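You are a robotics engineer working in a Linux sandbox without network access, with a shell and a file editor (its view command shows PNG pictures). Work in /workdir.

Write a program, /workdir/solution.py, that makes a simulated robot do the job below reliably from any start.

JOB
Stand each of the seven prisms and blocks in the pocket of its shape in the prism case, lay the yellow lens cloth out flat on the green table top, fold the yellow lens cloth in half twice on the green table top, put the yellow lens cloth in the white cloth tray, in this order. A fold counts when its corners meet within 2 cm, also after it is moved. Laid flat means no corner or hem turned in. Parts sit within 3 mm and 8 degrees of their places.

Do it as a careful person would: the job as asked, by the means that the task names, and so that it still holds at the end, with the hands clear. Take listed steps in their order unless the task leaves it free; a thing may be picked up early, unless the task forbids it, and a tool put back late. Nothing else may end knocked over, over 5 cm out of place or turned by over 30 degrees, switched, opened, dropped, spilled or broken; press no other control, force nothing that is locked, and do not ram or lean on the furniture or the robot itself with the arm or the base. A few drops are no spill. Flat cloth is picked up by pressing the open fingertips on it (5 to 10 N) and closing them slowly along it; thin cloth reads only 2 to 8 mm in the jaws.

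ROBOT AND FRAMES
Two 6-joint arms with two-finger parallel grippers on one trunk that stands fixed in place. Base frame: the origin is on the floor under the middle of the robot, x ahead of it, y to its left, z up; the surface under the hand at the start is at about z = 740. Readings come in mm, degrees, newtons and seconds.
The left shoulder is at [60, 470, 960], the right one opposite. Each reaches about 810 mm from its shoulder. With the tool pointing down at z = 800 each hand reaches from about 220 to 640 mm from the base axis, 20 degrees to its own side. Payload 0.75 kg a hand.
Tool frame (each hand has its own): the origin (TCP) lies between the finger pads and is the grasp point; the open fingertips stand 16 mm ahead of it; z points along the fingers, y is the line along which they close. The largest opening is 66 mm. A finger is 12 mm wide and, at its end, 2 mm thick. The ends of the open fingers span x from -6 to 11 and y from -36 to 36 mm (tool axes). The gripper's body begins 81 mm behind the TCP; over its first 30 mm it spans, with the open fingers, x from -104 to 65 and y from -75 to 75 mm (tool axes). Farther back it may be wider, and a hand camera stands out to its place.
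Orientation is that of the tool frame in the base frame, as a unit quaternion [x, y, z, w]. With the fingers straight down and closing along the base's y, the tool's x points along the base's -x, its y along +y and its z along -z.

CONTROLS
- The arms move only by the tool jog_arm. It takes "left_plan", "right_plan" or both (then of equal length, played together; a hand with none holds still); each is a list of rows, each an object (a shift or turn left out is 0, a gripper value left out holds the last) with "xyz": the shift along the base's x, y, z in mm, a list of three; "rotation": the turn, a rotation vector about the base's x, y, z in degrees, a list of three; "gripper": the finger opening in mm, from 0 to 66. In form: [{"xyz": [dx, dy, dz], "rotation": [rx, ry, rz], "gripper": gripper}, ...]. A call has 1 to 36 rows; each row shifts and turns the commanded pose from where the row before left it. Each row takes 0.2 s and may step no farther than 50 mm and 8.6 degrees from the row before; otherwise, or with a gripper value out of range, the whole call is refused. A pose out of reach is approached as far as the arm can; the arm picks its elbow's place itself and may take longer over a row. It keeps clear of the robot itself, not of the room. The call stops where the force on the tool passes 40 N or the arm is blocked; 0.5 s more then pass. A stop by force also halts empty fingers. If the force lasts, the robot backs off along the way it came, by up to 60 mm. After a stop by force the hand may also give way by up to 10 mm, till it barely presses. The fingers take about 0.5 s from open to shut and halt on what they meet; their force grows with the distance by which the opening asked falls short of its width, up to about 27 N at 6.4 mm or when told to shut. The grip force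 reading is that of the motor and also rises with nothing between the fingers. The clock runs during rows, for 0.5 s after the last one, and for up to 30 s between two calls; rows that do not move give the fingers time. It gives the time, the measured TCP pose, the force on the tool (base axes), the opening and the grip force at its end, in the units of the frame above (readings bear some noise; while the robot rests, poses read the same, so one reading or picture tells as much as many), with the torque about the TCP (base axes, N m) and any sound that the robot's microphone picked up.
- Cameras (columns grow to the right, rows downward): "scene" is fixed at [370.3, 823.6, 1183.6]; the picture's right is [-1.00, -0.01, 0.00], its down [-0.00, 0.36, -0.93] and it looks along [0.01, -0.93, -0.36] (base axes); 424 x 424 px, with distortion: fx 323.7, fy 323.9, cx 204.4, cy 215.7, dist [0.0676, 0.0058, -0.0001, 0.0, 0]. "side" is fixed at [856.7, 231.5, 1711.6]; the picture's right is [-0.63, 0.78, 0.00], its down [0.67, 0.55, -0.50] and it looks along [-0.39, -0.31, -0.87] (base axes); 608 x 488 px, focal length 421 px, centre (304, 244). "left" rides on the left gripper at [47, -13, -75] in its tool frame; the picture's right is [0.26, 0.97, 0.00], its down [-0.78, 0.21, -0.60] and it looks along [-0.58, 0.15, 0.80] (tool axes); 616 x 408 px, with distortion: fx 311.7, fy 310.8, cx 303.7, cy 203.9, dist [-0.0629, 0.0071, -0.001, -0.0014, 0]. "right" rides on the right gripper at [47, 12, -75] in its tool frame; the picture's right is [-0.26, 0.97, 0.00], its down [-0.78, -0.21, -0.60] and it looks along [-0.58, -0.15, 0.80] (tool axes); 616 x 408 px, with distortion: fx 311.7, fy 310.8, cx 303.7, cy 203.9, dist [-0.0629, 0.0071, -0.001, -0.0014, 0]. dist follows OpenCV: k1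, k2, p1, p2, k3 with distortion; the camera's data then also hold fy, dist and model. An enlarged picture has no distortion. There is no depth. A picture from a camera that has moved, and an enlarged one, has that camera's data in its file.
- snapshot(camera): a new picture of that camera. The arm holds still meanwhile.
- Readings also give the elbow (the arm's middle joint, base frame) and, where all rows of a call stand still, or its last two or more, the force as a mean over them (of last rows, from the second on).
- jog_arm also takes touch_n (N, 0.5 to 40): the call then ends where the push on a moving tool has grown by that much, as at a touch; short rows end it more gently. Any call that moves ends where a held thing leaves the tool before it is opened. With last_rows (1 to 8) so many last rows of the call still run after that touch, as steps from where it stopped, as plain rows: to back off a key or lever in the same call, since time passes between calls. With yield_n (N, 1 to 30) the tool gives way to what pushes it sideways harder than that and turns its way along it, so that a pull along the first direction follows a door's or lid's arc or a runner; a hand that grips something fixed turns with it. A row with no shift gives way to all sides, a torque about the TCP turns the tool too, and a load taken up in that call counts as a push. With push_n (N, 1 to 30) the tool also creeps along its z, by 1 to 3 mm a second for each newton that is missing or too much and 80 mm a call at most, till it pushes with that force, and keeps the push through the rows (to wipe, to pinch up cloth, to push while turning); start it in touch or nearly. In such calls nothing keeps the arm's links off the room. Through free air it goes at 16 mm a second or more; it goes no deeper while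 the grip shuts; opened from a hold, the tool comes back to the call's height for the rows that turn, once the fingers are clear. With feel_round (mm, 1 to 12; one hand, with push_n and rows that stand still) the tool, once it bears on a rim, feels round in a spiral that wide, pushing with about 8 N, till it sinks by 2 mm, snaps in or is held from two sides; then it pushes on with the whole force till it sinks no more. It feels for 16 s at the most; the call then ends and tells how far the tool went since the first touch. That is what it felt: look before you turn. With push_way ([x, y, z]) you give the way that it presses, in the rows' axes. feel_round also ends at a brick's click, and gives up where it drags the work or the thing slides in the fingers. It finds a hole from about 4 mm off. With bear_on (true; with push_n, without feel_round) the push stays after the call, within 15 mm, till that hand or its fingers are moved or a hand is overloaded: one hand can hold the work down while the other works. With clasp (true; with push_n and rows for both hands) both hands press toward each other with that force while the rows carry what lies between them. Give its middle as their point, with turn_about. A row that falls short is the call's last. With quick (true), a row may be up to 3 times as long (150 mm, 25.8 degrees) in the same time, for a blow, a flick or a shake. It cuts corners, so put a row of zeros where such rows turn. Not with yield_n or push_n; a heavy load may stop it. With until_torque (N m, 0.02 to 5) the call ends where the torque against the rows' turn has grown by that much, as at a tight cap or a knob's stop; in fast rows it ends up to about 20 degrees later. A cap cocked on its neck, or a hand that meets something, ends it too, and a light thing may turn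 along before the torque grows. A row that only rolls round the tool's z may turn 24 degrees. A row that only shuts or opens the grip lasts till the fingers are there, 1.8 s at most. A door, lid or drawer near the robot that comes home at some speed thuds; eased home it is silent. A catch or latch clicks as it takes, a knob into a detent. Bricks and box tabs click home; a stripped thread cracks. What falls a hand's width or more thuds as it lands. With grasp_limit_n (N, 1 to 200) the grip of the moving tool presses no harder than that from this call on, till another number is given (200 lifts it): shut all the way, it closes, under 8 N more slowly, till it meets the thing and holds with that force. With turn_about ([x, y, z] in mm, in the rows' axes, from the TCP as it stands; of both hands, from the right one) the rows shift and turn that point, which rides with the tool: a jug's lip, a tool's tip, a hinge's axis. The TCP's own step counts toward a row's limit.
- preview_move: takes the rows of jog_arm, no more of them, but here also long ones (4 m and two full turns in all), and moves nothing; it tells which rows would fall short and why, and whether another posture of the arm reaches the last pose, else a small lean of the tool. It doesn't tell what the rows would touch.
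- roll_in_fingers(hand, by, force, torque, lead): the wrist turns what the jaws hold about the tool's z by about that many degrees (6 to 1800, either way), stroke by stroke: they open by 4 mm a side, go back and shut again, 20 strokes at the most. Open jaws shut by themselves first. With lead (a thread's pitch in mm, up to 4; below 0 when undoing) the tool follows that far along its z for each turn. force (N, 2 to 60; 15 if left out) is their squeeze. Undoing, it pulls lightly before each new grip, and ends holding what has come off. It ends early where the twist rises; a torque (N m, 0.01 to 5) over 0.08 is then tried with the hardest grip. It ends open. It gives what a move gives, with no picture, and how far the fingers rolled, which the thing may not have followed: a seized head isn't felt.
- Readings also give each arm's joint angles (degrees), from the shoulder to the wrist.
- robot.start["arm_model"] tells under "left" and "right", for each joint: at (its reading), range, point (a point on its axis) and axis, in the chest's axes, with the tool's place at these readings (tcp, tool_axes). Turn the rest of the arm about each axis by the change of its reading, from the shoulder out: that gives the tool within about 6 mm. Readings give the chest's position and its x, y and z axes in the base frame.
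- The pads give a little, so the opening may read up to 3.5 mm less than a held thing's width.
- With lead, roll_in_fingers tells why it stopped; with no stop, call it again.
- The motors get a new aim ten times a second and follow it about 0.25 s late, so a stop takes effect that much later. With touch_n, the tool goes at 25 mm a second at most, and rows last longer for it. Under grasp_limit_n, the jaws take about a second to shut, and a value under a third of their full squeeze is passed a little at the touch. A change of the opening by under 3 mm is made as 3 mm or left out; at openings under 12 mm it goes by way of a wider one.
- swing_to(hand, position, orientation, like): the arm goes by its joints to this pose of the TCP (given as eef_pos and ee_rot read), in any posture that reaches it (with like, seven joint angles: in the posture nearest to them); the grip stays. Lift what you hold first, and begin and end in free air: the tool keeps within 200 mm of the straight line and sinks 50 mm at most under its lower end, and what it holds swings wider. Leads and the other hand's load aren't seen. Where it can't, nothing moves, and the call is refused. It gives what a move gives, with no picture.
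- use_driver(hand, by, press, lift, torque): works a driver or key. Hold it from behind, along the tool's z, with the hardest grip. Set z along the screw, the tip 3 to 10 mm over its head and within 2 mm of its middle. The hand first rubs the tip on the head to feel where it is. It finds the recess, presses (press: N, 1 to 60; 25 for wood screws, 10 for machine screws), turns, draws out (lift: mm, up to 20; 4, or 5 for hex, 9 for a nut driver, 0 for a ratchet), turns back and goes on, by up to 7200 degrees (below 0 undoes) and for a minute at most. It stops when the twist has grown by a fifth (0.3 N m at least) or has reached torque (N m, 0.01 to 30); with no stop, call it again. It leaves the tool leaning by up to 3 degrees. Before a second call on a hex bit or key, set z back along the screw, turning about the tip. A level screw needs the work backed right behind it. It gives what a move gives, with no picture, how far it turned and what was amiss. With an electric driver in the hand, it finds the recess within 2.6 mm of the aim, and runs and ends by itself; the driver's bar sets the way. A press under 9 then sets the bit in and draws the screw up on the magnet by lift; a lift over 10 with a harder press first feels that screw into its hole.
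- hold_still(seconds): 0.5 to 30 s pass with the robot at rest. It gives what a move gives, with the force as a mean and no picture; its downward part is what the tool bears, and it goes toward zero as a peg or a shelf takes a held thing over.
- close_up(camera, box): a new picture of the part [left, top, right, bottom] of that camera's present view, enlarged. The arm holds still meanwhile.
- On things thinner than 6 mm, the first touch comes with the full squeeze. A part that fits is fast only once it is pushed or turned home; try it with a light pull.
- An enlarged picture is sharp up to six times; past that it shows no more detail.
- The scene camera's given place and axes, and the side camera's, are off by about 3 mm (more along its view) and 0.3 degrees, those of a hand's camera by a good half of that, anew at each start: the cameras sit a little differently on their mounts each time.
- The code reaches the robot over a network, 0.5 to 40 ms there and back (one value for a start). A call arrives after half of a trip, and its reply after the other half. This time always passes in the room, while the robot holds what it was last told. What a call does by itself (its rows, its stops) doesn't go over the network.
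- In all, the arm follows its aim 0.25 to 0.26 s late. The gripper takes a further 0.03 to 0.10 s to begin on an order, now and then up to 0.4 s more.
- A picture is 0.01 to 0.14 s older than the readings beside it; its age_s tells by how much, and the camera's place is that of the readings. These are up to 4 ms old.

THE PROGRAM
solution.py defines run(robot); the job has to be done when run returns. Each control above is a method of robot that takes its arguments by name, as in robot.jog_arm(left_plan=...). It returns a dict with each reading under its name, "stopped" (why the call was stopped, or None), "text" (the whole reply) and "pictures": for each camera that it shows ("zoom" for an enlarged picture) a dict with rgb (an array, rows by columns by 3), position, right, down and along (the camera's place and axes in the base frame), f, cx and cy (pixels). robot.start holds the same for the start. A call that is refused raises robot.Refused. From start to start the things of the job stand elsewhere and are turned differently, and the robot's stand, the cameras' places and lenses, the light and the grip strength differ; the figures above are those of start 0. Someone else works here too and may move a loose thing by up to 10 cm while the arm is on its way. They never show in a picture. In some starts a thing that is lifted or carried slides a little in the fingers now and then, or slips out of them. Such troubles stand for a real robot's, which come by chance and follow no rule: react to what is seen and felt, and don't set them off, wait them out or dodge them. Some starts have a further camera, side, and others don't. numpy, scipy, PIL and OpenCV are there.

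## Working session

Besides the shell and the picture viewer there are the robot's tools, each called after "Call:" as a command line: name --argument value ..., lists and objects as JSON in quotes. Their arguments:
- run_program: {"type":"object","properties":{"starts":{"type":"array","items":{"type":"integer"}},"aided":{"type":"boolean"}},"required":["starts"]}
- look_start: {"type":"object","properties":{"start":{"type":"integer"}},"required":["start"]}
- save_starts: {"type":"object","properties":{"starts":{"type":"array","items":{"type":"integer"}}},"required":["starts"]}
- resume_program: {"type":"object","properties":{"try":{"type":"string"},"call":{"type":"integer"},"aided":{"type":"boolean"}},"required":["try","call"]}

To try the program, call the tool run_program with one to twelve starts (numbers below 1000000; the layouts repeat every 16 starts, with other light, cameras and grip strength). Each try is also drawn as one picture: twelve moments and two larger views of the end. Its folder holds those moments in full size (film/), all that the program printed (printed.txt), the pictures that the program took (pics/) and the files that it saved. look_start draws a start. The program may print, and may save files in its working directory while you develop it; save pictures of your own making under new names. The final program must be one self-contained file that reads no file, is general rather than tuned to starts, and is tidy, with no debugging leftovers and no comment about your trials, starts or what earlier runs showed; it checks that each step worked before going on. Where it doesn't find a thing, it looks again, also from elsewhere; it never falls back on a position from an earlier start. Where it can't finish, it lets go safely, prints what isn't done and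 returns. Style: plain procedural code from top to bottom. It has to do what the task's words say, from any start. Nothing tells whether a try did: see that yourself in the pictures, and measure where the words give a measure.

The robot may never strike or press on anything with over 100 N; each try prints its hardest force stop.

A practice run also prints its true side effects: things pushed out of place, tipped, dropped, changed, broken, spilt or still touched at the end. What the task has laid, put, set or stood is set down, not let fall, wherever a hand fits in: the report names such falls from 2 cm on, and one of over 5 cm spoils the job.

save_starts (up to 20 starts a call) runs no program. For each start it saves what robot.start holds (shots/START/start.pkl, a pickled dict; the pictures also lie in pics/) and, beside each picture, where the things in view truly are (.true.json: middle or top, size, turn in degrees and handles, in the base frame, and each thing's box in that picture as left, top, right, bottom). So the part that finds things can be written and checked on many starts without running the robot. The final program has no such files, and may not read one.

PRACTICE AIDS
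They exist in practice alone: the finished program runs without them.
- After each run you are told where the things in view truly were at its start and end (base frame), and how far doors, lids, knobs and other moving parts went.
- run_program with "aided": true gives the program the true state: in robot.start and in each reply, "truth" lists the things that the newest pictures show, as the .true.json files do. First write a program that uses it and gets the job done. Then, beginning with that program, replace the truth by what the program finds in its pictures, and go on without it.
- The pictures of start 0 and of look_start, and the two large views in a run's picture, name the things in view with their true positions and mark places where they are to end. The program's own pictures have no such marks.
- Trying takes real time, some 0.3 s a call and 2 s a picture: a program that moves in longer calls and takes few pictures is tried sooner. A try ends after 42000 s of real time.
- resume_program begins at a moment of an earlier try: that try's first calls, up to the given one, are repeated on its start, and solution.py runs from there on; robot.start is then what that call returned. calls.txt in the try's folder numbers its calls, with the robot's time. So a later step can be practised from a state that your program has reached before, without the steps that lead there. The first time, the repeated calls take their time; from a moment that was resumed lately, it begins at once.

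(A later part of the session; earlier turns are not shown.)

View /workdir/v/a.png

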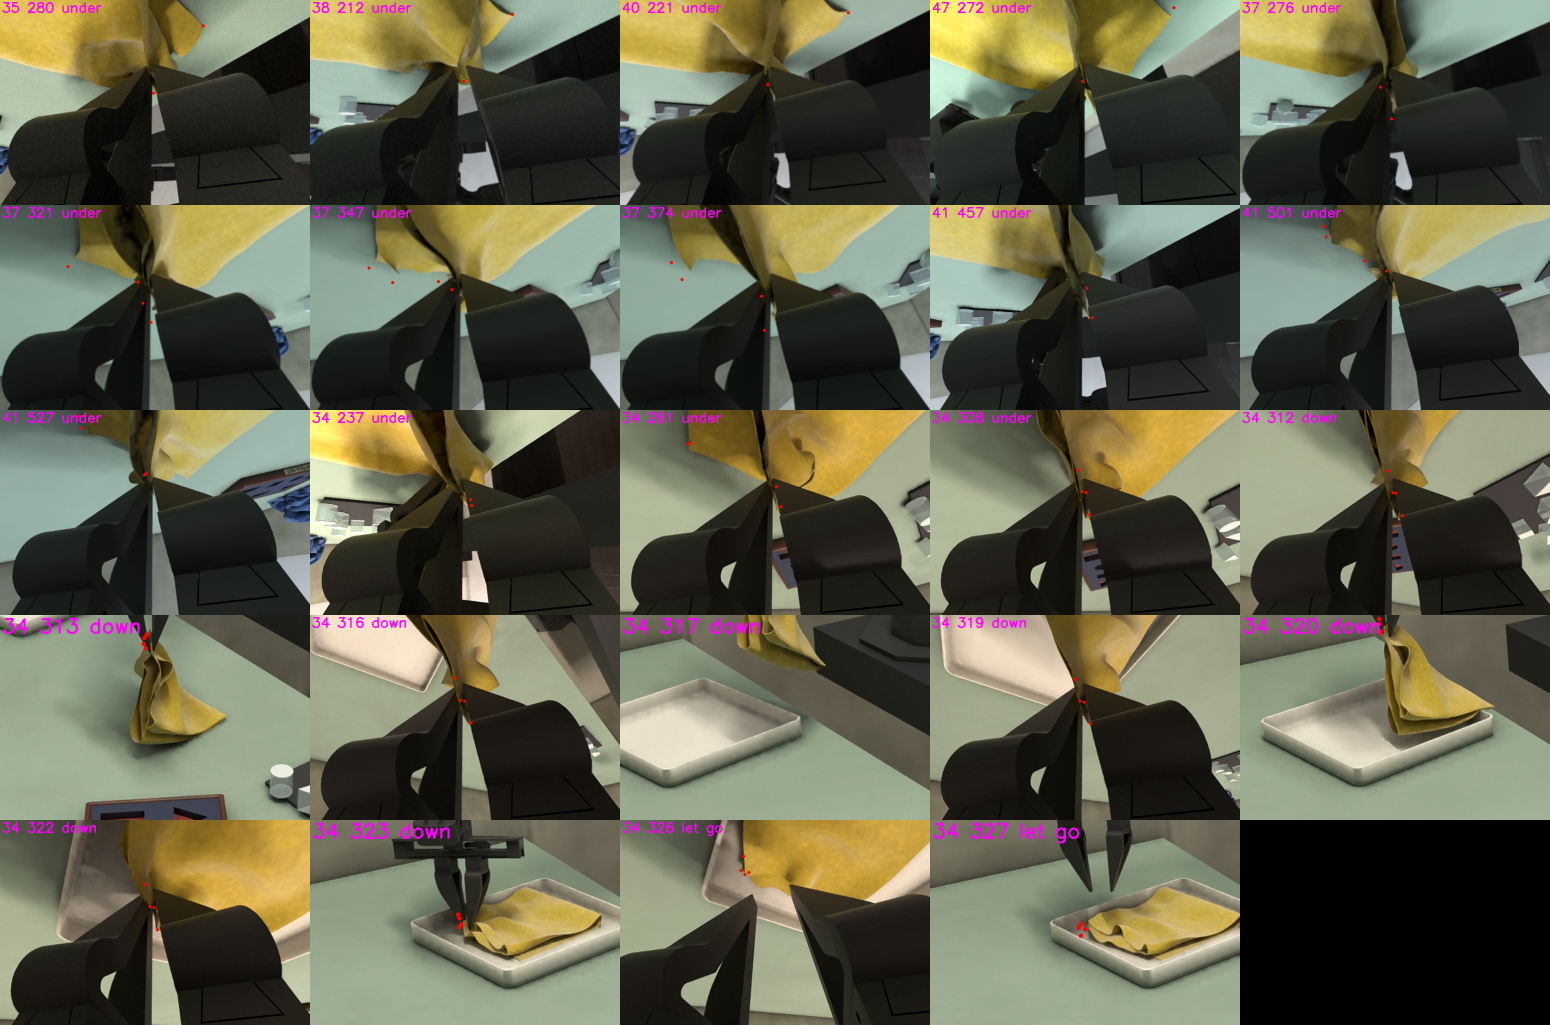

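```bash
cd /workdir && wc -l src/*.py && cat src/87_folds.py
```

```text
   205 src/10_arm.py
   192 src/20_move.py
   133 src/30_see.py
   171 src/40_case.py
    76 src/45_calibrate.py
   209 src/50_prisms.py
   449 src/60_handle.py
   214 src/70_cloth.py
   345 src/80_fold.py
   167 src/82_stroke.py
   116 src/85_spread.py
   189 src/87_folds.py
   140 src/88_job.py
    14 src/90_start.py
  2620 total


# ---------------------------------------------------------------- folding the cloth

# The way of a corner that is folded over: its advance and its height, as shares of the whole distance.
ARCH = [(0.03, 0.10), (0.14, 0.22), (0.28, 0.35), (0.42, 0.43), (0.56, 0.43), (0.70, 0.38), (0.82, 0.30), (0.92, 0.19),
        (0.98, 0.08), (1.0, 0.0)]


def see_corners():
    """The cloth's outline and its four corners, counter-clockwise from the far left; two times None if it is not seen."""
    outline = see_cloth()
    if outline is None:
        return None, None
    quad = quadrangle(outline, 0.0)
    return outline, [corner_of(outline, quad, k) for k in range(4)]


def see_quadrangle():
    """The cloth's outline and its quadrangle, seen from above; two times None if there is none."""
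    outline = see_cloth()
    return outline, None if outline is None else quadrangle(outline, 0.0)


def measures(quad, outline, depth, length):
    """Tells whether the cloth is a rectangle of about this depth, ahead of the robot, and this length."""
    excess = sides_of(quad) - [depth, length, depth, length]
    stray = shape_of(outline, [{"at": corner} for corner in quad])[1]
    log("MEASURES", sides_of(quad).round(), round(stray))
    return excess.min() > -22.0 and excess.max() < 18.0 and stray < 18.0


def find_tip(hand, corner, within):
    """The outermost point of the cloth near a corner, as a hand's camera shows it; None if no cloth lies there."""
    view, frame = look(hand), frame_of(corner)
    grid = grid_on((-within, -within), (within, within), 0.5, 2.0)
    yellow = sample(cloth_mask(view) & ~finger_mask(view), project(view, apply(frame, grid))) > 0.5
    points = grid[largest_patch(yellow) & yellow]
    if len(points) < 120:
        return None
    foremost = points[points[:, 0] < points[:, 0].min() + 5.0]
    return dict(corner, at=apply(frame, [foremost[:, 0].min(), (foremost[:, 1].min() + foremost[:, 1].max()) / 2, 0.0])[:2])


def convey(ways, speed=14.0):
    """Lead hands that hold the cloth through poses, going on where a wrinkle gives in the jaws. Tells whether they
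    got through with it."""
    for _ in range(3):
        through = move(ways, speed)
        if through or not all(map(has_cloth, ways)):
            break
        ways = {hand: way[-1:] for hand, way in ways.items()}
    return through and all(map(has_cloth, ways))


def bite_of(way):
    """Where the fingertips hold the cloth, in the frame of the pinched corner."""
    return apply(inverse(frame_of(way["corner"])), way.get("touch", pinch_point(way["corner"], 25.0)))


def arch(way, target, tilt, upright, pull):
    """Poses that carry a pinched corner over and set it on another corner. On the way they draw the cloth by `pull`,
    and the hand tilts outward and takes back `upright` of its lean."""
    corner, bite = way["corner"], bite_of(way)
    off = closing_way(corner, way["yaw"]) - corner["inward"]
    first, last = apply(frame_of(corner), bite) + pull, apply(frame_of(target), bite * [1, -1, 1]) + pull
    spin, poses = wrap(target["inward"] - corner["inward"] + 180.0) - 2 * off, []
    for t, (x, z) in zip(np.linspace(0.0, 1.0, len(ARCH)), ARCH):
        R = to_matrix(t * tilt * bearing(target["inward"] - off - 90.0)) @ turn(2, t * spin) @ way["pose"][1] @ turn(1, t * upright)
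        poses.append((first + x * (last - first) + (z * np.linalg.norm(last - first) + 8.0 + 6.0 * abs(R[2, 0])) * UP - R @ TIP, R))
    return poses


def corner_stances(hand, corner, facing):
    """Stances for pinching a corner along its bisector, at best with the camera looking toward the heading `facing`."""
    return pinch_stances(hand, corner, lambda yaw: 0.5 * abs(closing_way(corner, yaw) - corner["inward"])
                         + 25.0 * (abs(wrap(yaw - facing)) > 90.0))


def folding_stances(hand, corner, target, pull):
    """Stances on a corner from which a hand can set it on another one, each with the stance in which it lands."""
    found, points = [], things()
    for way in corner_stances(hand, corner, 90.0 * ACROSS[hand])[:12]:
        turns = itertools.product((30, 15, 0), np.array([0.0, 0.5, 1.0]) * way["lean"])
        for cost, tilt, upright in sorted((0.2 * abs(upright) - 0.3 * tilt, tilt, upright) for tilt, upright in turns):
            poses = arch(way, target, tilt, upright, pull)
            track = straight_track(hand, poses + [shifted(poses[-1], 45.0 * UP - 20.0 * bearing(target["inward"]))], way["q"], 1)
            if track is not None and apply(poses[-1], BODY_CORNERS)[:, 2].min() > TABLE_Z + 14.0 and clearance(poses[-1], 24.0, points) > 8.0:
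                found.append(dict(way, cost=way["cost"] + cost + min(effort(hand, poses[-1])[1], 60.0), turn=(tilt, upright),
                                  end={"q": track[-2], "pose": poses[-1], "gape": 24.0}))
                break
    return sorted(found, key=lambda way: way["cost"])


def leave_corners(corners):
    """Open the fingers on corners that have been set down, and lift them off outward, clear of the layers below."""
    move({hand: [shifted(tool(hand), 8.0 * abs(tool(hand)[1][2, 1]) * UP)] for hand in corners}, 2.0)
    set_grips({hand: 16.0 for hand in corners}, 3)
    move({hand: [shifted(tool(hand), z * UP - out * bearing(corner["inward"])) for out, z in ((10, 6), (18, 20), (20, 45))]
          for hand, corner in corners.items()}, 6.0)


def left_lying(hand, corner):
    """Raise a pinched corner and look under it. Gives the corner of a layer that has stayed on the table, or None."""
    convey({hand: [shifted(tool(hand), 50.0 * UP + 28.0 * bearing(corner["inward"]))]}, 10.0)
    probe("under", [hand])
    return find_tip(hand, corner, 38.0)


def take_all_layers(chosen, hand):
    """Pinch the cloth at these stances. Where the given hand misses a layer, it lays what it has got on that layer's
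    corner, and the hands let go. Tells whether they hold all layers."""
    if not pinch(chosen):
        return False
    pose, corner = tool(hand), chosen[hand]["corner"]
    lying = left_lying(hand, corner)
    log("  lying", lying and apply(inverse(frame_of(corner)), lifted(lying["at"], TABLE_Z)).round())
    if lying is None:
        return True
    convey({hand: [shifted(pose, lifted(lying["at"] - corner["at"], z)) for z in (20.0, 7.0)]}, 8.0)
    release(chosen)
    tread({hand: lying})
    return False


def fold_over(corners, plies):
    """Lay the cloth's near corners on its far ones and press them flat. Tells whether the hands got through."""
    far, near = dict(zip(HANDS, corners[0::3])), {hand: dict(corner, plies=plies) for hand, corner in zip(HANDS, corners[1:3])}
    excess = max(1.5 * (reach_to(hand, corner["at"]) - 640.0) for hand, corner in far.items())
    pull = -np.clip(excess, 0.0, max(min(corner["at"][0] for corner in corners) - 200.0, 0.0)) * bearing(0.0)
    options = {hand: folding_stances(hand, near[hand], far[hand], pull) for hand in HANDS}
    chosen = next((ways for ways in joint_stances(options) if apart({hand: way["end"] for hand, way in ways.items()}) > 15.0), None)
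    log(" fold", pull[0], chosen and {h[0]: (round(w["yaw"]), w["lean"], w["turn"], round(w["cost"])) for h, w in chosen.items()}, {h[0]: len(o) for h, o in options.items()})
    if chosen is None or not (pinch(chosen) if plies == 1 else take_all_layers(chosen, "right")):
        return False

    def ways(part):
        return {hand: arch(way, far[hand], *way["turn"], pull)[part] for hand, way in chosen.items()}

    if not convey(ways(slice(0, 7))):
        return False
    probe("look", [])
    seen = {hand: find_tip(hand, dict(corner, at=corner["at"] + pull[:2]), 35.0) for hand, corner in far.items()}
    log("  seen", {h[0]: c and (c["at"] - far[h]["at"] - pull[:2]).round() for h, c in seen.items()})
    far.update({hand: dict(corner, at=corner["at"] - pull[:2]) for hand, corner in seen.items() if corner})
    targets = {hand: dict(corner, at=corner["at"] + pull[:2]) for hand, corner in far.items()}
    rel("seen", targets)
    if not convey(ways(slice(7, None)), 10.0):
        return False
    settle(ways(-1), 1.5, 2)
    probe("landed", HANDS)
    rel("landed", targets)
    leave_corners(targets)
    probe("let go", HANDS)
    rel("let go", targets)
    tread(targets)
    rel("trod", targets)
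    world["cloth"] = lifted(np.mean([corner["at"] for corner in targets.values()], axis=0) - [CLOTH_SIDE / 4, 0.0], TABLE_Z)
    return True


def stow(corner):
    """Lift the packet by its four corners, carry it hanging to the tray and trail it down there. Tells whether the hand
    got through."""
    tray, corner = world["tray"], dict(corner, plies=4)
    spin = wrap(heading(tray[1][:, 0]) + 45.0 - corner["inward"], 90.0)
    target = {"at": tray[0][:2] - 0.36 * CLOTH_SIDE * bearing(corner["inward"] + spin)[:2], "inward": corner["inward"] + spin}

    def poses(way):
        rise = [apply(frame_of(corner), [30.0 + x, 0.0, z]) for x, z in ((40, 60), (85, 120), (125, 175), (130, 230))]
        sink = [apply(frame_of(target), [30.0 + x, 0.0, z + 11.0]) for x, z in (
            (185, 220), (185, 170), (150, 150), (100, 115), (50, 70), (15, 30), (0, 0))]
        return [(point - R @ TIP, R) for points, R in ((rise, way["pose"][1]), (sink, turn(2, spin) @ way["pose"][1])) for point in points]

    way = next((way for way in corner_stances("right", corner, 0.0) if straight_track("right", poses(way), way["q"], 2) is not None), None)
    step_aside(["left"])
    log(" stow", way and (round(way["yaw"]), way["lean"], round(way["cost"])))
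    if way is None or not take_all_layers({"right": way}, "right"):
        return False
    world["cloth"] = tray[0]
    for part in (slice(0, 2), slice(2, 5), slice(5, 8), slice(8, None)):
        if not convey({"right": poses(way)[part]}):
            return False
        probe("down", ["right"])
    rel("landed", {"right": target})
    release(["right"])
    probe("let go", ["right"])
    rel("let go", {"right": target})
    return True
```

```bash
cd /workdir && cat src/88_job.py src/90_start.py && cat dev/cj.py dev/full.py dev/mk.sh
```

```text
def see_tray():
    """Find the tray anew, where it was or elsewhere. Tells whether it was found."""
    views = []
    for spot in (world["tray"][0], (420, -250), (420, -500), (420, 30)):
        views += watch(spot)
        found = find_tray(views)
        if found:
            world["tray"] = found
            return True
    return False


def shift_tray(travel):
    """Push the tray along the table and look where it has got to."""
    step_aside(["left"])
    push_tray(travel)
    world["tray"] = shifted(world["tray"], travel)
    see_tray()
    log("tray", world["tray"][0], heading(world["tray"][1][:, 0]))


def restore_tray():
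    """Push the tray back to where it stood. Tells whether it stands there."""
    see_tray()
    for _ in range(3):
        travel = world["tray's home"] - world["tray"][0]
        if abs(travel[1]) > 15.0:
            shift_tray(travel)
    return np.linalg.norm(world["tray's home"] - world["tray"][0]) < 45.0


def clear_place():
    """Push the tray aside and choose a place for the flat cloth. Tells whether the tray was found."""
    views = watch((420, -350)) + watch((420, 30))
    cloth, green, seen = chart(views)
    world.update(tray=find_tray(views), cloth=MAP[cloth].mean(axis=0) if cloth.any() else np.array([580.0, -300.0, TABLE_Z]))
    if world["tray"] is None:
        world["tray"] = np.array([420.0, -400.0, TABLE_Z]), np.eye(3)
        if not see_tray():
            return False
    vacated = region_of(rectangle(world["tray"], TRAY_SIDE + 50.0, TRAY_SIDE + 50.0))
    room = depth_in(ndimage.binary_closing(green | cloth | vacated | ~seen, np.ones((3, 3))))
    on_table = (green | cloth)[150:450, :70].sum(axis=0) > 0.3 * seen[150:450, :70].sum(axis=0)
    world.update({"place": choose_place(room), "edge": MAP[0, :70, 0][~on_table].max(initial=150.0) + 3.0, "tray's home": world["tray"][0]})
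    log("edge", world["edge"])
    log("place", world["place"][0], heading(world["place"][1][:, 0]), "tray", world["tray"][0], heading(world["tray"][1][:, 0]))
    make_room()
    return True


def make_room():
    """Push the tray to the right of the cloth's place, if it does not stand there."""
    border = world["place"][0][1] - CLOTH_SIDE / 2 - 155.0
    for _ in range(3):
        x, excess = world["tray"][0][0], rectangle(world["tray"], TRAY_SIDE, TRAY_SIDE)[:, 1].max() - border
        if excess > 12.0:
            shift_tray(np.array([np.clip(x, 370.0, 420.0) - x, -excess, 0.0]))


def bring(goal, width):
    """Slide the cloth to a point, square to the robot and with its long sides pointing ahead. Gives its quadrangle there,
    or None if it has not got its full depth and this width then."""
    for attempt in range(5):
        outline, quad = see_quadrangle()
        if outline is None:
            return None
        here, (depth, across, _, _) = pose_of(quad), sides_of(quad)
        there, off = (goal, turn(2, -90.0 * (across > 1.3 * depth))), here[0] - goal
        if attempt == 4 or (-25.0 < off[0] < 60.0 and abs(off[1]) < 28.0 and gap(here, there)[1] < 9.0):
            break
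        if width == CLOTH_SIDE:
            draw(here, there)
        else:
            spots, halfway = np.outer([1, -1], (-40.0, 90.0) if across > depth else (0.0, 52.0)), blend(here, there, 0.5)
            if not slide(here, there, spots) and slide(here, halfway, spots):
                slide(halfway, there, spots)
    return quad if measures(quad, outline, CLOTH_SIDE, width) else None


def fold(goal, plies):
    """Fold the cloth in half at a point of the table. Tells whether it has half its depth then."""
    for attempt in range(4):
        quad = bring(goal, CLOTH_SIDE / plies)
        result("brought")
        checkpoint("brought%d" % plies)
        if quad is None:
            return False
        if fold_over([corner_of(quad, quad, k) for k in range(4)], plies):
            break
        if any(map(has_cloth, HANDS)):
            return False
    outline, quad = see_quadrangle()
    return outline is not None and measures(quad, outline, CLOTH_SIDE / 2, CLOTH_SIDE / plies)


def make_strip():
    if not spread_cloth():
        return "laying the cloth flat"
    result("flat")
    checkpoint("flat")
    return first_fold()


def first_fold():
    done = fold(world["place"][0], 1)
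    result("fold1")
    checkpoint("strip")
    return None if done else "the first fold"


def make_packet():
    done = fold(np.maximum(world["place"][0], [395.0, -120.0, 0.0]), 2)
    result("fold2")
    checkpoint("packet")
    return None if done else "the second fold"


def stow_packet():
    see_tray()
    make_room()
    for _ in range(3):
        outline, quad = see_quadrangle()
        if outline is None or not measures(quad, outline, CLOTH_SIDE / 2, CLOTH_SIDE / 2):
            return "the second fold"
        if stow(corner_of(outline, quad, 3)):
            break
    else:
        return "putting the cloth in the tray"
    outline, quad = see_quadrangle()
    result("stowed")
    checkpoint("stowed")
    measures(quad, outline, CLOTH_SIDE / 2, CLOTH_SIDE / 2)
    return None


def fold_and_stow():
    """One go at the cloth, from whatever state it is in. Gives the step that failed, or None."""
    return make_strip() or make_packet() or stow_packet()


# ---------------------------------------------------------------- the job

def wake_up(robot):
    start = robot.start
    world.update(robot=robot, sightings=[], stay=0, case=None, loose={}, seated={}, missed=[],
                 lenses={camera: as_view(picture) for camera, picture in start["pictures"].items()})
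    for hand in HANDS:
        shoulder = np.array(start["arm_model"][hand]["point"][1]) + [0.0, 0.0, start["chest position"][2]]
        world[hand] = {"shoulder": shoulder, "calibration": np.zeros(len(CALIBRATION_SPREAD)), "slack": np.zeros(6)}
        world[hand]["q"] = read_joints(hand, start)
        world[hand]["mount"] = compose(inverse(tool(hand)), world["lenses"][hand]["pose"])
    take_readings(start)
trace('calibrate_arm','pinch','lay_down','push_tray','scrape','swivel','flatten','fold_over','stow',args=0)
def TC(): return np.array(TRUTH['yellow lens cloth']['own_corners'])
def own():
    t=TRUTH.get('yellow lens cloth'); return t and (np.array(t['own_corners']).astype(int).tolist(),t['lies_open'],t['top_z'])
_pw=plan_way
def plan_way(*a):
    r=_pw(*a)
    if r is None: log('NO PLAN')
    return r
_sc=see_cloth
def see_cloth():
    world['tag']='watch'; o=_sc(); world['tag']=None
    if o is not None:
        sides,stray=shape_of(o,four_corners(o,0.)); log('SEE area',area_of(o)/9e4,sides.round(),stray,own())
        if area_of(o)>7e4 and TRUTH:
            q=quadrangle(o,0.); T=TC(); s=''
            for k in range(4):
                j=np.linalg.norm(q[k]-T[:,:2],axis=1).argmin(); c=corner_of(o,q,k)
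                s+=' | d%2d z%2d s%2d b%2d'%(np.linalg.norm(q[k]-T[j,:2]),T[j,2]-740,c['short'],c['blunt'])
            log('STATE',TRUTH['yellow lens cloth']['lies_open'],'t%d'%(TRUTH['yellow lens cloth']['top_z']-740),s,sides_of(q).round().astype(int),q.mean(0).round().astype(int),round(heading(pose_of(q)[1][:,0])))
    return o
_insp=inspect
def inspect(ch):
    world['tag']='hover'; r=_insp(ch); world['tag']=None
    log(' inspect',{h[0]:(w['corner']['at'].round().tolist(),r and r[h]['at'].round().tolist(),round(w['yaw']),w['lean'],round(w['cost'])) for h,w in ch.items()}); return r
_pc=press_and_close
def press_and_close(ch):
    T=TC() if TRUTH else np.zeros((4,3)); _pc(ch)
    for h,w in ch.items():
        d=np.linalg.norm(T[:,:2]-w['corner']['at'],axis=1); k=d.argmin(); R=turn(2,-w['corner']['inward']); c=lifted(w['corner']['at'],TABLE_Z)
        log('PINCH',h[0],w['kind'],int(w['depth']),'off %d lean %d ang %d r %d'%(wrap(w['yaw']+90-w['corner']['inward'],180),w['lean'],w['corner']['angle'],reach_to(h,c)),'k%d d%d z%d'%(k,d[k],T[k,2]-741),'open',opening(h),'touch',(R@(w.get('touch',c)-c))[:2].round(),'pin',(R@(tip(h)-c))[:2].round())
PROBE=[True]
def probe(tag,hands):
    if not PROBE[0]: return
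    world['tag']='film:'+tag
    for h in hands: look(h)
    if tag!='look': look('scene',box_corners(lifted(TC().mean(0),770),[130,160,40]))
    world['tag']='film:look' if tag=='look' else None
    if tag!='look': log('  probe',tag,TC().astype(int).tolist(),{h[0]:(tip(h).round().astype(int).tolist(),opening(h)) for h in hands})
def result(tag):
    if not TRUTH: return
    T=TC(); D=np.linalg.norm(T[:,None]-T[None],axis=2); VIEWS[-1]['result']=tag
    log('RES',tag,'max %.0f'%D.max(),['%d/%d: %+.0f %+.0f %+.0f'%(i,j,*(T[i]-T[j])) for i in range(4) for j in range(i) if D[i,j]<80])
def prepare(robot):
    wake_up(robot); locate_case(); swing('right',rest('right'),grip=66.)
    calibrate_arm('left',['left']); swing('left',rest('left')); calibrate_arm('right',['left','right'])
    for n in OUTLINES:
        if n in TRUTH: world['loose'][n]=(np.array(TRUTH[n]['centre']),np.eye(3))
    clear_place(); checkpoint('cal')
def cloth_job(f=None):
    r=(f or fold_and_stow)(); log('FAILED',r); print(r)
    if r: put_down(world['place'])
    if not r: log('restored',restore_tray())
    result('end')
def run(robot): dev_run(robot,main)
_meas=measures
def measures(quad,outline,depth,length):
    r=_meas(quad,outline,depth,length); T=TC(); D=np.sort(np.linalg.norm(T[:,None]-T[None],axis=2),axis=1)
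    worst=D[:,1].max() if length>200 else D.max(); log('   verdict',r,'true %.0f'%worst); return r or worst<40

def rel(tag,targets):
    if not TRUTH: return
    T=TC(); s=''
    for h,t in targets.items():
        s+=' |%s'%h[0]
        for a in range(4):
            d=turn(2,-t['inward'])@(T[a]-lifted(t['at'],741))
            if np.linalg.norm(d)<70: s+=' %d:%+d %+d z%d'%(a,*d.round())
    log('  REL',tag,s)
trace('next_transfer','pick','set_down','put_aside','insert','check_seats','stand_prisms',args=1)
def main(robot):
    wake_up(robot); locate_case(); swing('right',rest('right'),grip=66.)
    calibrate_arm('left',['left']); print('prisms',stand_prisms(),world['readings']['clock'])
    swing('left',rest('left')); calibrate_arm('right',['left','right'])
    checkpoint('prisms'); clear_place(); checkpoint('cal'); cloth_job()
#!/bin/bash
cd /workdir; cat src/*.py dev/hooks.py dev/trace.py "$@" > solution.py; python3 -m py_compile solution.py
dev/dup.sh
```

```bash
cd /workdir && cat src/10_arm.py src/20_move.py
```

```text
"""Stand seven prisms in their case, then spread a lens cloth, fold it twice and put it in its tray.

All lengths are in mm and all angles in degrees. A pose is a pair (position, rotation matrix).
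"""
import itertools

import cv2
import numpy as np
from scipy import ndimage
from scipy.optimize import least_squares, linear_sum_assignment
from scipy.spatial import cKDTree
from scipy.spatial.transform import Rotation

HANDS = ("left", "right")
TABLE_Z = 740.0
UP = np.array([0.0, 0.0, 1.0])

# What the program knows at the moment: the robot, its last readings, and a record for each arm.
world = {}


# ---------------------------------------------------------------- geometry

def unit(v):
    v = np.asarray(v, float)
    return v / (np.linalg.norm(v, axis=-1, keepdims=True) + 1e-12)


def turn(axis, angle):
    """Rotation matrix about the base axis 0, 1 or 2."""
    c, s = np.cos(np.radians(angle)), np.sin(np.radians(angle))
    i, j = (axis + 1) % 3, (axis + 2) % 3
    R = np.eye(3)
    R[i, i] = R[j, j] = c
    R[j, i], R[i, j] = s, -s
    return R


def to_matrix(rotvec):
    return cv2.Rodrigues(np.radians(np.asarray(rotvec, float)))[0]


def to_rotvec(R):
    return Rotation.from_matrix(R).as_rotvec(degrees=True)


def heading(v):
    return float(np.degrees(np.arctan2(v[1], v[0])))


def bearing(angle):
    return np.array([np.cos(np.radians(angle)), np.sin(np.radians(angle)), 0.0])


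def wrap(angle, period=360.0):
    return (angle + period / 2) % period - period / 2


def lifted(xy, z):
    return np.array([xy[0], xy[1], z], float)


def pointing(yaw, lean=0.0):
    """Fingers down, leaning by `lean` toward the heading `yaw`, and closing across that heading."""
    return turn(2, yaw) @ turn(1, 180.0 - lean)


def compose(a, b):
    return a[0] + a[1] @ b[0], a[1] @ b[1]


def inverse(a):
    return -a[1].T @ a[0], a[1].T


def apply(pose, points):
    return np.asarray(points, float) @ pose[1].T + pose[0]


def blend(a, b, t):
    return a[0] + t * (b[0] - a[0]), to_matrix(t * to_rotvec(b[1] @ a[1].T)) @ a[1]


def gap(a, b):
    """Distance and angle between two poses."""
    return float(np.linalg.norm(a[0] - b[0])), float(np.linalg.norm(to_rotvec(a[1] @ b[1].T)))


# ---------------------------------------------------------------- the arms' kinematics

UPPER_ARM, ELBOW_SET, FOREARM, HAND_LENGTH = 305.9, 11.22, 299.9, 199.8
JOINTS = [0, 1, 3, 4, 5, 6]
JOINT_LOW = np.array([-175.0, -104.0, 25.0, -175.0, -105.0, -175.0])
JOINT_HIGH = np.array([175.0, 70.0, 178.0, 175.0, 126.0, 175.0])
SENSE = {"left": np.array([-1, 1, 1, -1, 1, -1.0]), "right": np.ones(6)}
TOOL_AXES = turn(1, 90.0)
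USUAL_WRIST = np.array([0.0, 0.0, 0.0, 0.0, 90.0, 0.0])


def chain(hand, q):
    """Tool pose, elbow and wrist of the ideal arm at the joint angles q."""
    q = q * SENSE[hand]
    waist = turn(2, q[0])
    elbow = world[hand]["shoulder"] + waist @ turn(1, q[1] + ELBOW_SET)[:, 2] * UPPER_ARM
    forearm = waist @ turn(1, q[1] + q[2] - 90.0)
    wrist = elbow + forearm[:, 0] * FOREARM
    R = forearm @ turn(0, q[3]) @ turn(1, q[4]) @ turn(0, q[5]) @ TOOL_AXES
    return (wrist + R[:, 2] * HAND_LENGTH, R), elbow, wrist


def ideal_joints(hand, pose, near):
    """Joint angles of the ideal arm for a pose, with the wrist's posture nearest to `near`; None beyond reach."""
    d = pose[0] - pose[1][:, 2] * HAND_LENGTH - world[hand]["shoulder"]
    span, rise = np.linalg.norm(d), np.degrees(np.arctan2(d[2], np.hypot(d[0], d[1])))
    if not 60.0 < span < UPPER_ARM + FOREARM - 0.5:
        return None
    at_shoulder = np.degrees(np.arccos((UPPER_ARM ** 2 + span ** 2 - FOREARM ** 2) / (2 * UPPER_ARM * span)))
    at_wrist = np.degrees(np.arccos((FOREARM ** 2 + span ** 2 - UPPER_ARM ** 2) / (2 * FOREARM * span)))
    waist, shoulder, pitch = heading(d), 90.0 - rise - at_shoulder - ELBOW_SET, at_wrist - rise
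    W = (turn(2, waist) @ turn(1, pitch)).T @ pose[1] @ TOOL_AXES.T
    bend = np.degrees(np.arccos(np.clip(W[0, 0], -1, 1)))
    roll, spin = heading([-W[2, 0], W[1, 0]]), heading([W[0, 2], W[0, 1]])
    options = [np.array([waist, shoulder, pitch + 90.0 - shoulder, *w]) * SENSE[hand]
               for w in ((roll, bend, spin), (wrap(roll + 180.0), -bend, wrap(spin + 180.0)))]
    return min(options, key=lambda q: np.abs(q - near)[3:5].sum())


def gravity_load(hand, q):
    """Rough torque of the arm's weight on each joint, in N m."""
    (_, R), elbow, wrist = chain(hand, q)
    shoulder, waist = world[hand]["shoulder"], q[0] * SENSE[hand][0]
    out, along = bearing(waist), unit(wrist - elbow)
    hand_centre = wrist + 90.0 * R[:, 2] - 15.0 * R[:, 0]
    moment = np.cross(hand_centre - wrist, -UP) * 0.009
    pitch_axis = to_matrix(along * q[3] * SENSE[hand][3]) @ bearing(waist + 90.0)
    at_elbow = ((hand_centre - elbow) * 0.009 + (wrist - elbow) * 0.0035) @ out
    at_shoulder = at_elbow + (elbow - shoulder) @ out * 0.020
    return np.array([0.0, at_shoulder, at_elbow, moment @ along, moment @ pitch_axis, moment @ R[:, 2]]) * SENSE[hand]


# The calibration of an arm: joint zeros, joint flex, shift and tilt of its foot, shift and tilt of its camera.
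ZEROS, FLEX, FOOT_SHIFT, FOOT_TILT, LENS_SHIFT, LENS_TILT = (
    slice(0, 6), slice(6, 12), slice(12, 15), slice(15, 18), slice(18, 21), slice(21, 24))
CALIBRATION_SPREAD = np.array([1.0, 0.8, 0.8, 3.0, 2.0, 3.0] + [0.01, 0.06, 0.1, 0.5, 0.5, 0.01]
                              + [1.0] * 3 + [0.3] * 3 + [2.0] * 3 + [0.2] * 3)


def foot_pose(hand, calibration):
    R, shoulder = to_matrix(calibration[FOOT_TILT]), world[hand]["shoulder"]
    return shoulder - R @ shoulder + calibration[FOOT_SHIFT], R


def tool_at(hand, q, calibration=None, load=None):
    """Where the tool truly is when the joints read q."""
    c = world[hand]["calibration"] if calibration is None else calibration
    load = gravity_load(hand, q) if load is None else load
    return compose(foot_pose(hand, c), chain(hand, q + c[ZEROS] + c[FLEX] * load)[0])


def camera_mount(hand, calibration=None):
    c = world[hand]["calibration"] if calibration is None else calibration
    position, R = world[hand]["mount"]
    return position + c[LENS_SHIFT], to_matrix(c[LENS_TILT]) @ R


def joints_for(hand, pose, near=None, margin=2.0):
    """Joint readings that truly bring the tool to a pose; None if it is out of reach."""
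    c = world[hand]["calibration"]
    near = world[hand]["q"] if near is None else near
    q = ideal_joints(hand, compose(inverse(foot_pose(hand, c)), pose), near + c[ZEROS])
    if q is None:
        return None
    q = q - c[ZEROS] - c[FLEX] * gravity_load(hand, q - c[ZEROS])
    room = np.array([1.0, 1.0, 4.0, 3.0, 2.0, 3.0]) * margin
    return q if np.all((q > JOINT_LOW + room) & (q < JOINT_HIGH - room)) else None


def posture_for(hand, pose, margin=2.0):
    """Joints for a pose with the wrist bent the usual way and clear of its straight position; else None."""
    q = joints_for(hand, pose, USUAL_WRIST, margin)
    return q if q is not None and q[4] > 14.0 and abs(q[3]) < 110.0 else None


def tool(hand):
    return tool_at(hand, world[hand]["q"])


def opening(hand):
    return world["readings"][hand + "_opening"]


def read_joints(hand, readings):
    """Joint angles, sharpened with the finer readings of the elbow and the tool."""
    q = np.array(readings[hand + "_joint angles"], float)[JOINTS]
    R = Rotation.from_quat(readings[hand + "_ee_rot"]).as_matrix()

    def misfit(x):
        (position, axes), elbow, _ = chain(hand, x)
        twist = axes @ R.T
        return np.r_[(x - q) / 0.04, (position - readings[hand + "_eef_pos"]) / 0.15,
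                     (elbow - readings[hand + "_elbow"]) / 0.2, (twist - twist.T)[[2, 0, 1], [1, 2, 0]] / 0.0016]

    r = misfit(q)
    slope = np.array([(misfit(q + 0.01 * e) - r) / 0.01 for e in np.eye(6)]).T
    return q - np.linalg.lstsq(slope, r, rcond=None)[0]


# ---------------------------------------------------------------- moving the arms

# A joint rests short of its command: its weight sags it, and friction holds it anywhere in a band.
# An arm's "slack" tells where in that band each joint is, from -1 to 1.
SAG = np.array([0.0, 0.17, 0.125, 0.5, 0.6, 0.0])
BAND = np.array([0.15, 0.50, 0.48, 0.12, 0.20, 0.15])
BAND_PER_LOAD = np.array([0.0, 0.09, 0.0, 0.0, 0.0, 0.0])


def friction_band(hand, q):
    return BAND + BAND_PER_LOAD * np.abs(gravity_load(hand, q))


def command_for(hand, q, slack):
    return q - SAG * gravity_load(hand, q) + slack * friction_band(hand, q)


def take_readings(reply, commands=None):
    """Note a reply; `commands` holds the last joint command of each hand that was moved."""
    world["readings"] = reply
    for hand in HANDS:
        arm = world[hand]
        q = read_joints(hand, reply)
        if commands and hand in commands:
            command = q if reply["stopped"] else commands[hand]
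            slack = (command - command_for(hand, q, 0.0)) / friction_band(hand, q)
            arm["slack"] = np.clip(slack, -1.0, 1.0)
        arm["q"] = q
    return reply


def rows_along(hand, path):
    """The rows that lead the joints through `path`, and the last joint command."""
    arm = world[hand]
    q, slack = arm["q"], arm["slack"]
    command = command_for(hand, q, slack)
    pose, rows = chain(hand, command)[0], []
    for target in path:
        moving = np.abs(target - q) > 0.03
        slack, q = np.where(moving, np.sign(target - q), slack), np.where(moving, target, q)
        command = command_for(hand, target, slack)
        ahead = chain(hand, command)[0]
        rows.append({"xyz": ahead[0] - pose[0], "rotation": to_rotvec(ahead[1] @ pose[1].T)})
        pose = ahead
    return rows, command


def within_row_limits(rows):
    """Carry what exceeds a row's limits over to the next row."""
    shift, twist, result = np.zeros(3), np.eye(3), []
    for row in rows:
        shift, twist = shift + row["xyz"], to_matrix(row["rotation"]) @ twist
        step = shift * min(1.0, 49.0 / (np.linalg.norm(shift) + 1e-9))
        rotvec = to_rotvec(twist)
        rotvec *= min(1.0, 8.5 / (np.linalg.norm(rotvec) + 1e-9))
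        shift, twist = shift - step, twist @ to_matrix(-rotvec)
        result.append(dict(row, xyz=step.tolist(), rotation=rotvec.tolist()))
    return result


def follow(paths, grips=None, **options):
    """Lead one or both hands through joint paths of equal length; `grips` gives openings row by row."""
    count = len(next(iter(paths.values())))
    for first in range(0, count, 36):
        plans, commands = {}, {}
        for hand, path in paths.items():
            rows, commands[hand] = rows_along(hand, path[first:first + 36])
            for row, grip in zip(rows, (grips or {}).get(hand, [])[first:first + 36]):
                row["gripper"] = float(np.clip(grip, 0.0, 66.0))
            plans[hand + "_plan"] = within_row_limits(rows)
        reply = take_readings(world["robot"].jog_arm(**plans, **options), commands)
        if reply["stopped"]:
            return False
    return True


def pace(tracks, speed):
    """Rows for dense joint tracks of equal length: at most `speed` mm a row, easing in and out."""
    effort = 0.0
    for hand, track in tracks.items():
        poses = [chain(hand, q)[0] for q in track]
        steps = np.array([gap(a, b) for a, b in zip(poses, poses[1:])])
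        swing = np.abs(np.diff(track, axis=0)).max(axis=1)
        effort = np.maximum(effort, np.max([steps[:, 0] / speed, steps[:, 1] / 7.0, swing / 12.0], axis=0))
    marks = np.r_[0.0, np.cumsum(effort + 1e-9)]
    count = int(np.ceil(marks[-1])) + (2 if marks[-1] > 1.0 else 1 if marks[-1] > 0.3 else 0)
    weights = np.minimum(np.minimum(np.arange(1, count + 1) / 2.0, np.arange(count, 0, -1) / 2.5), 1.0)
    at = np.cumsum(weights) / weights.sum() * marks[-1]
    return {hand: np.array([np.interp(at, marks, joint) for joint in np.array(track).T]).T
            for hand, track in tracks.items()}


def straight_track(hand, poses, q=None, steps=8):
    """Joints along straight lines through `poses`, from q on; None where the arm cannot follow them."""
    track = [world[hand]["q"] if q is None else q]
    for goal in poses:
        origin = tool_at(hand, track[-1])
        for t in np.arange(1, steps + 1) / steps:
            ahead = joints_for(hand, blend(origin, goal, t), track[-1], margin=0.5)
            if ahead is None or np.abs(ahead - track[-1]).max() > 60.0:
                return None
            track.append(ahead)
    return np.array(track)


def move(goals, speed=30.0, grips=None, **options):
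    """Move hands in straight lines through their lists of poses. Tells whether they got through."""
    tracks = {hand: straight_track(hand, poses) for hand, poses in goals.items()}
    if any(track is None for track in tracks.values()):
        return False
    return follow(pace(tracks, speed), {hand: [grip] for hand, grip in (grips or {}).items()}, **options)


def settle(goals, tolerance=1.0, tries=3):
    """Bring hands to their poses, correcting until they are within `tolerance`."""
    for _ in range(tries):
        off = {hand: [pose] for hand, pose in goals.items()
               if np.max(np.array(gap(tool(hand), pose)) / [1.0, 0.6]) > tolerance}
        if not off or not move(off, speed=15.0):
            break
    return all(gap(tool(hand), pose)[0] < 3.0 * tolerance for hand, pose in goals.items())


def set_grips(grips, rows=1, **options):
    """Open or shut fingers, evenly over some rows, with the arms at rest."""
    plans = {hand + "_plan": [{"gripper": float(np.clip(g, 0.0, 66.0))}
                              for g in np.linspace(opening(hand), grip, rows + 1)[1:]]
             for hand, grip in grips.items()}
    return take_readings(world["robot"].jog_arm(**plans, **options))


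# A finger's sections in the tool frame: z, least and greatest x, and its inner and outer y from the pad.
FINGER = np.array([[-75.0, -25, 23, 5, 28], [-51, -36, 27, 4, 28], [-34, -29, 13, 3, 24], [16, -7, 5.5, 0, 2.5]])
# The rest of the hand as boxes (middle and half size): rail, camera, housing and wrist.
BODY = np.array([[[0, 0, -95], [33, 77, 16]], [[42, 0, -89], [23, 25, 11]],
                 [[-75, 0, -118], [40, 27, 22]], [[0, 0, -175], [42, 45, 65]]], float)


def box_corners(centre, half):
    return np.asarray(centre, float) + np.array(list(itertools.product((-1, 1), repeat=3))) * half


def finger_corners(section, gape, side):
    z, x_low, x_high, y_in, y_out = section
    return np.array([[x, side * (gape / 2 + y), z] for x in (x_low, x_high) for y in (y_in, y_out)])


BODY_CORNERS = np.concatenate([box_corners(*box) for box in BODY])


def lowest_point(pose, gape=66.0, load=()):
    """Height of the lowest point of the hand and of the points `load` (tool frame) that it carries."""
    fingers = [finger_corners(section, gape, side) for section in FINGER for side in (-1, 1)]
    return apply(pose, np.concatenate([BODY_CORNERS, *fingers, np.reshape(load, (-1, 3))]))[:, 2].min()


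def clearance(pose, gape, points):
    """Distance from the hand, with the space between its fingers, to the nearest of some points."""
    local = apply(inverse(pose), np.reshape(points, (-1, 3)))
    x, y, z = local.T
    x_low, x_high, _, y_out = (np.interp(z, FINGER[:, 0], column) for column in FINGER[:, 1:].T)
    beyond = [np.c_[np.maximum(x_low - x, x - x_high), np.abs(y) - gape / 2 - y_out, np.abs(z + 30.0) - 46.0]]
    beyond += [np.abs(local - middle) - half for middle, half in BODY]
    return min(np.linalg.norm(part.clip(0), axis=1).min(initial=np.inf) for part in beyond)


def swing_track(hand, goal, floor, load):
    """Joints from here to the joints `goal`, arched to keep the hand above `floor`; a load is kept at that height."""
    track = np.linspace(world[hand]["q"], goal, 25)
    ends = [lowest_point(tool_at(hand, q), load=load) for q in track[[0, -1]]]
    for k, way in enumerate(track[1:-1], 1):
        least = min(floor, ends[0] + 25.0 * k, ends[1] + 25.0 * (24 - k))
        most = max(floor, ends[0] - 10.0 * k, ends[1] - 10.0 * (24 - k)) if len(load) else np.inf
        for _ in range(6):
            pose = tool_at(hand, way)
            height = lowest_point(pose, load=load)
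            lack = np.clip(height, least, most) - height
            if abs(lack) < 1.0:
                break
            way[1] -= np.degrees(lack / max(np.linalg.norm((pose[0] - world[hand]["shoulder"])[:2]), 250.0))
    return track


def swing(hand, goal, floor=TABLE_Z + 70.0, speed=45.0, grip=None, load=()):
    """Take a hand through free air to the joints `goal`. Tells whether it arrived."""
    for _ in range(2):
        follow(pace({hand: swing_track(hand, goal, floor, load)}, speed), None if grip is None else {hand: [grip]})
        if gap(tool(hand), tool_at(hand, goal))[0] < 15.0 and np.abs(world[hand]["q"] - goal).max() < 25.0:
            return True
    return False
```

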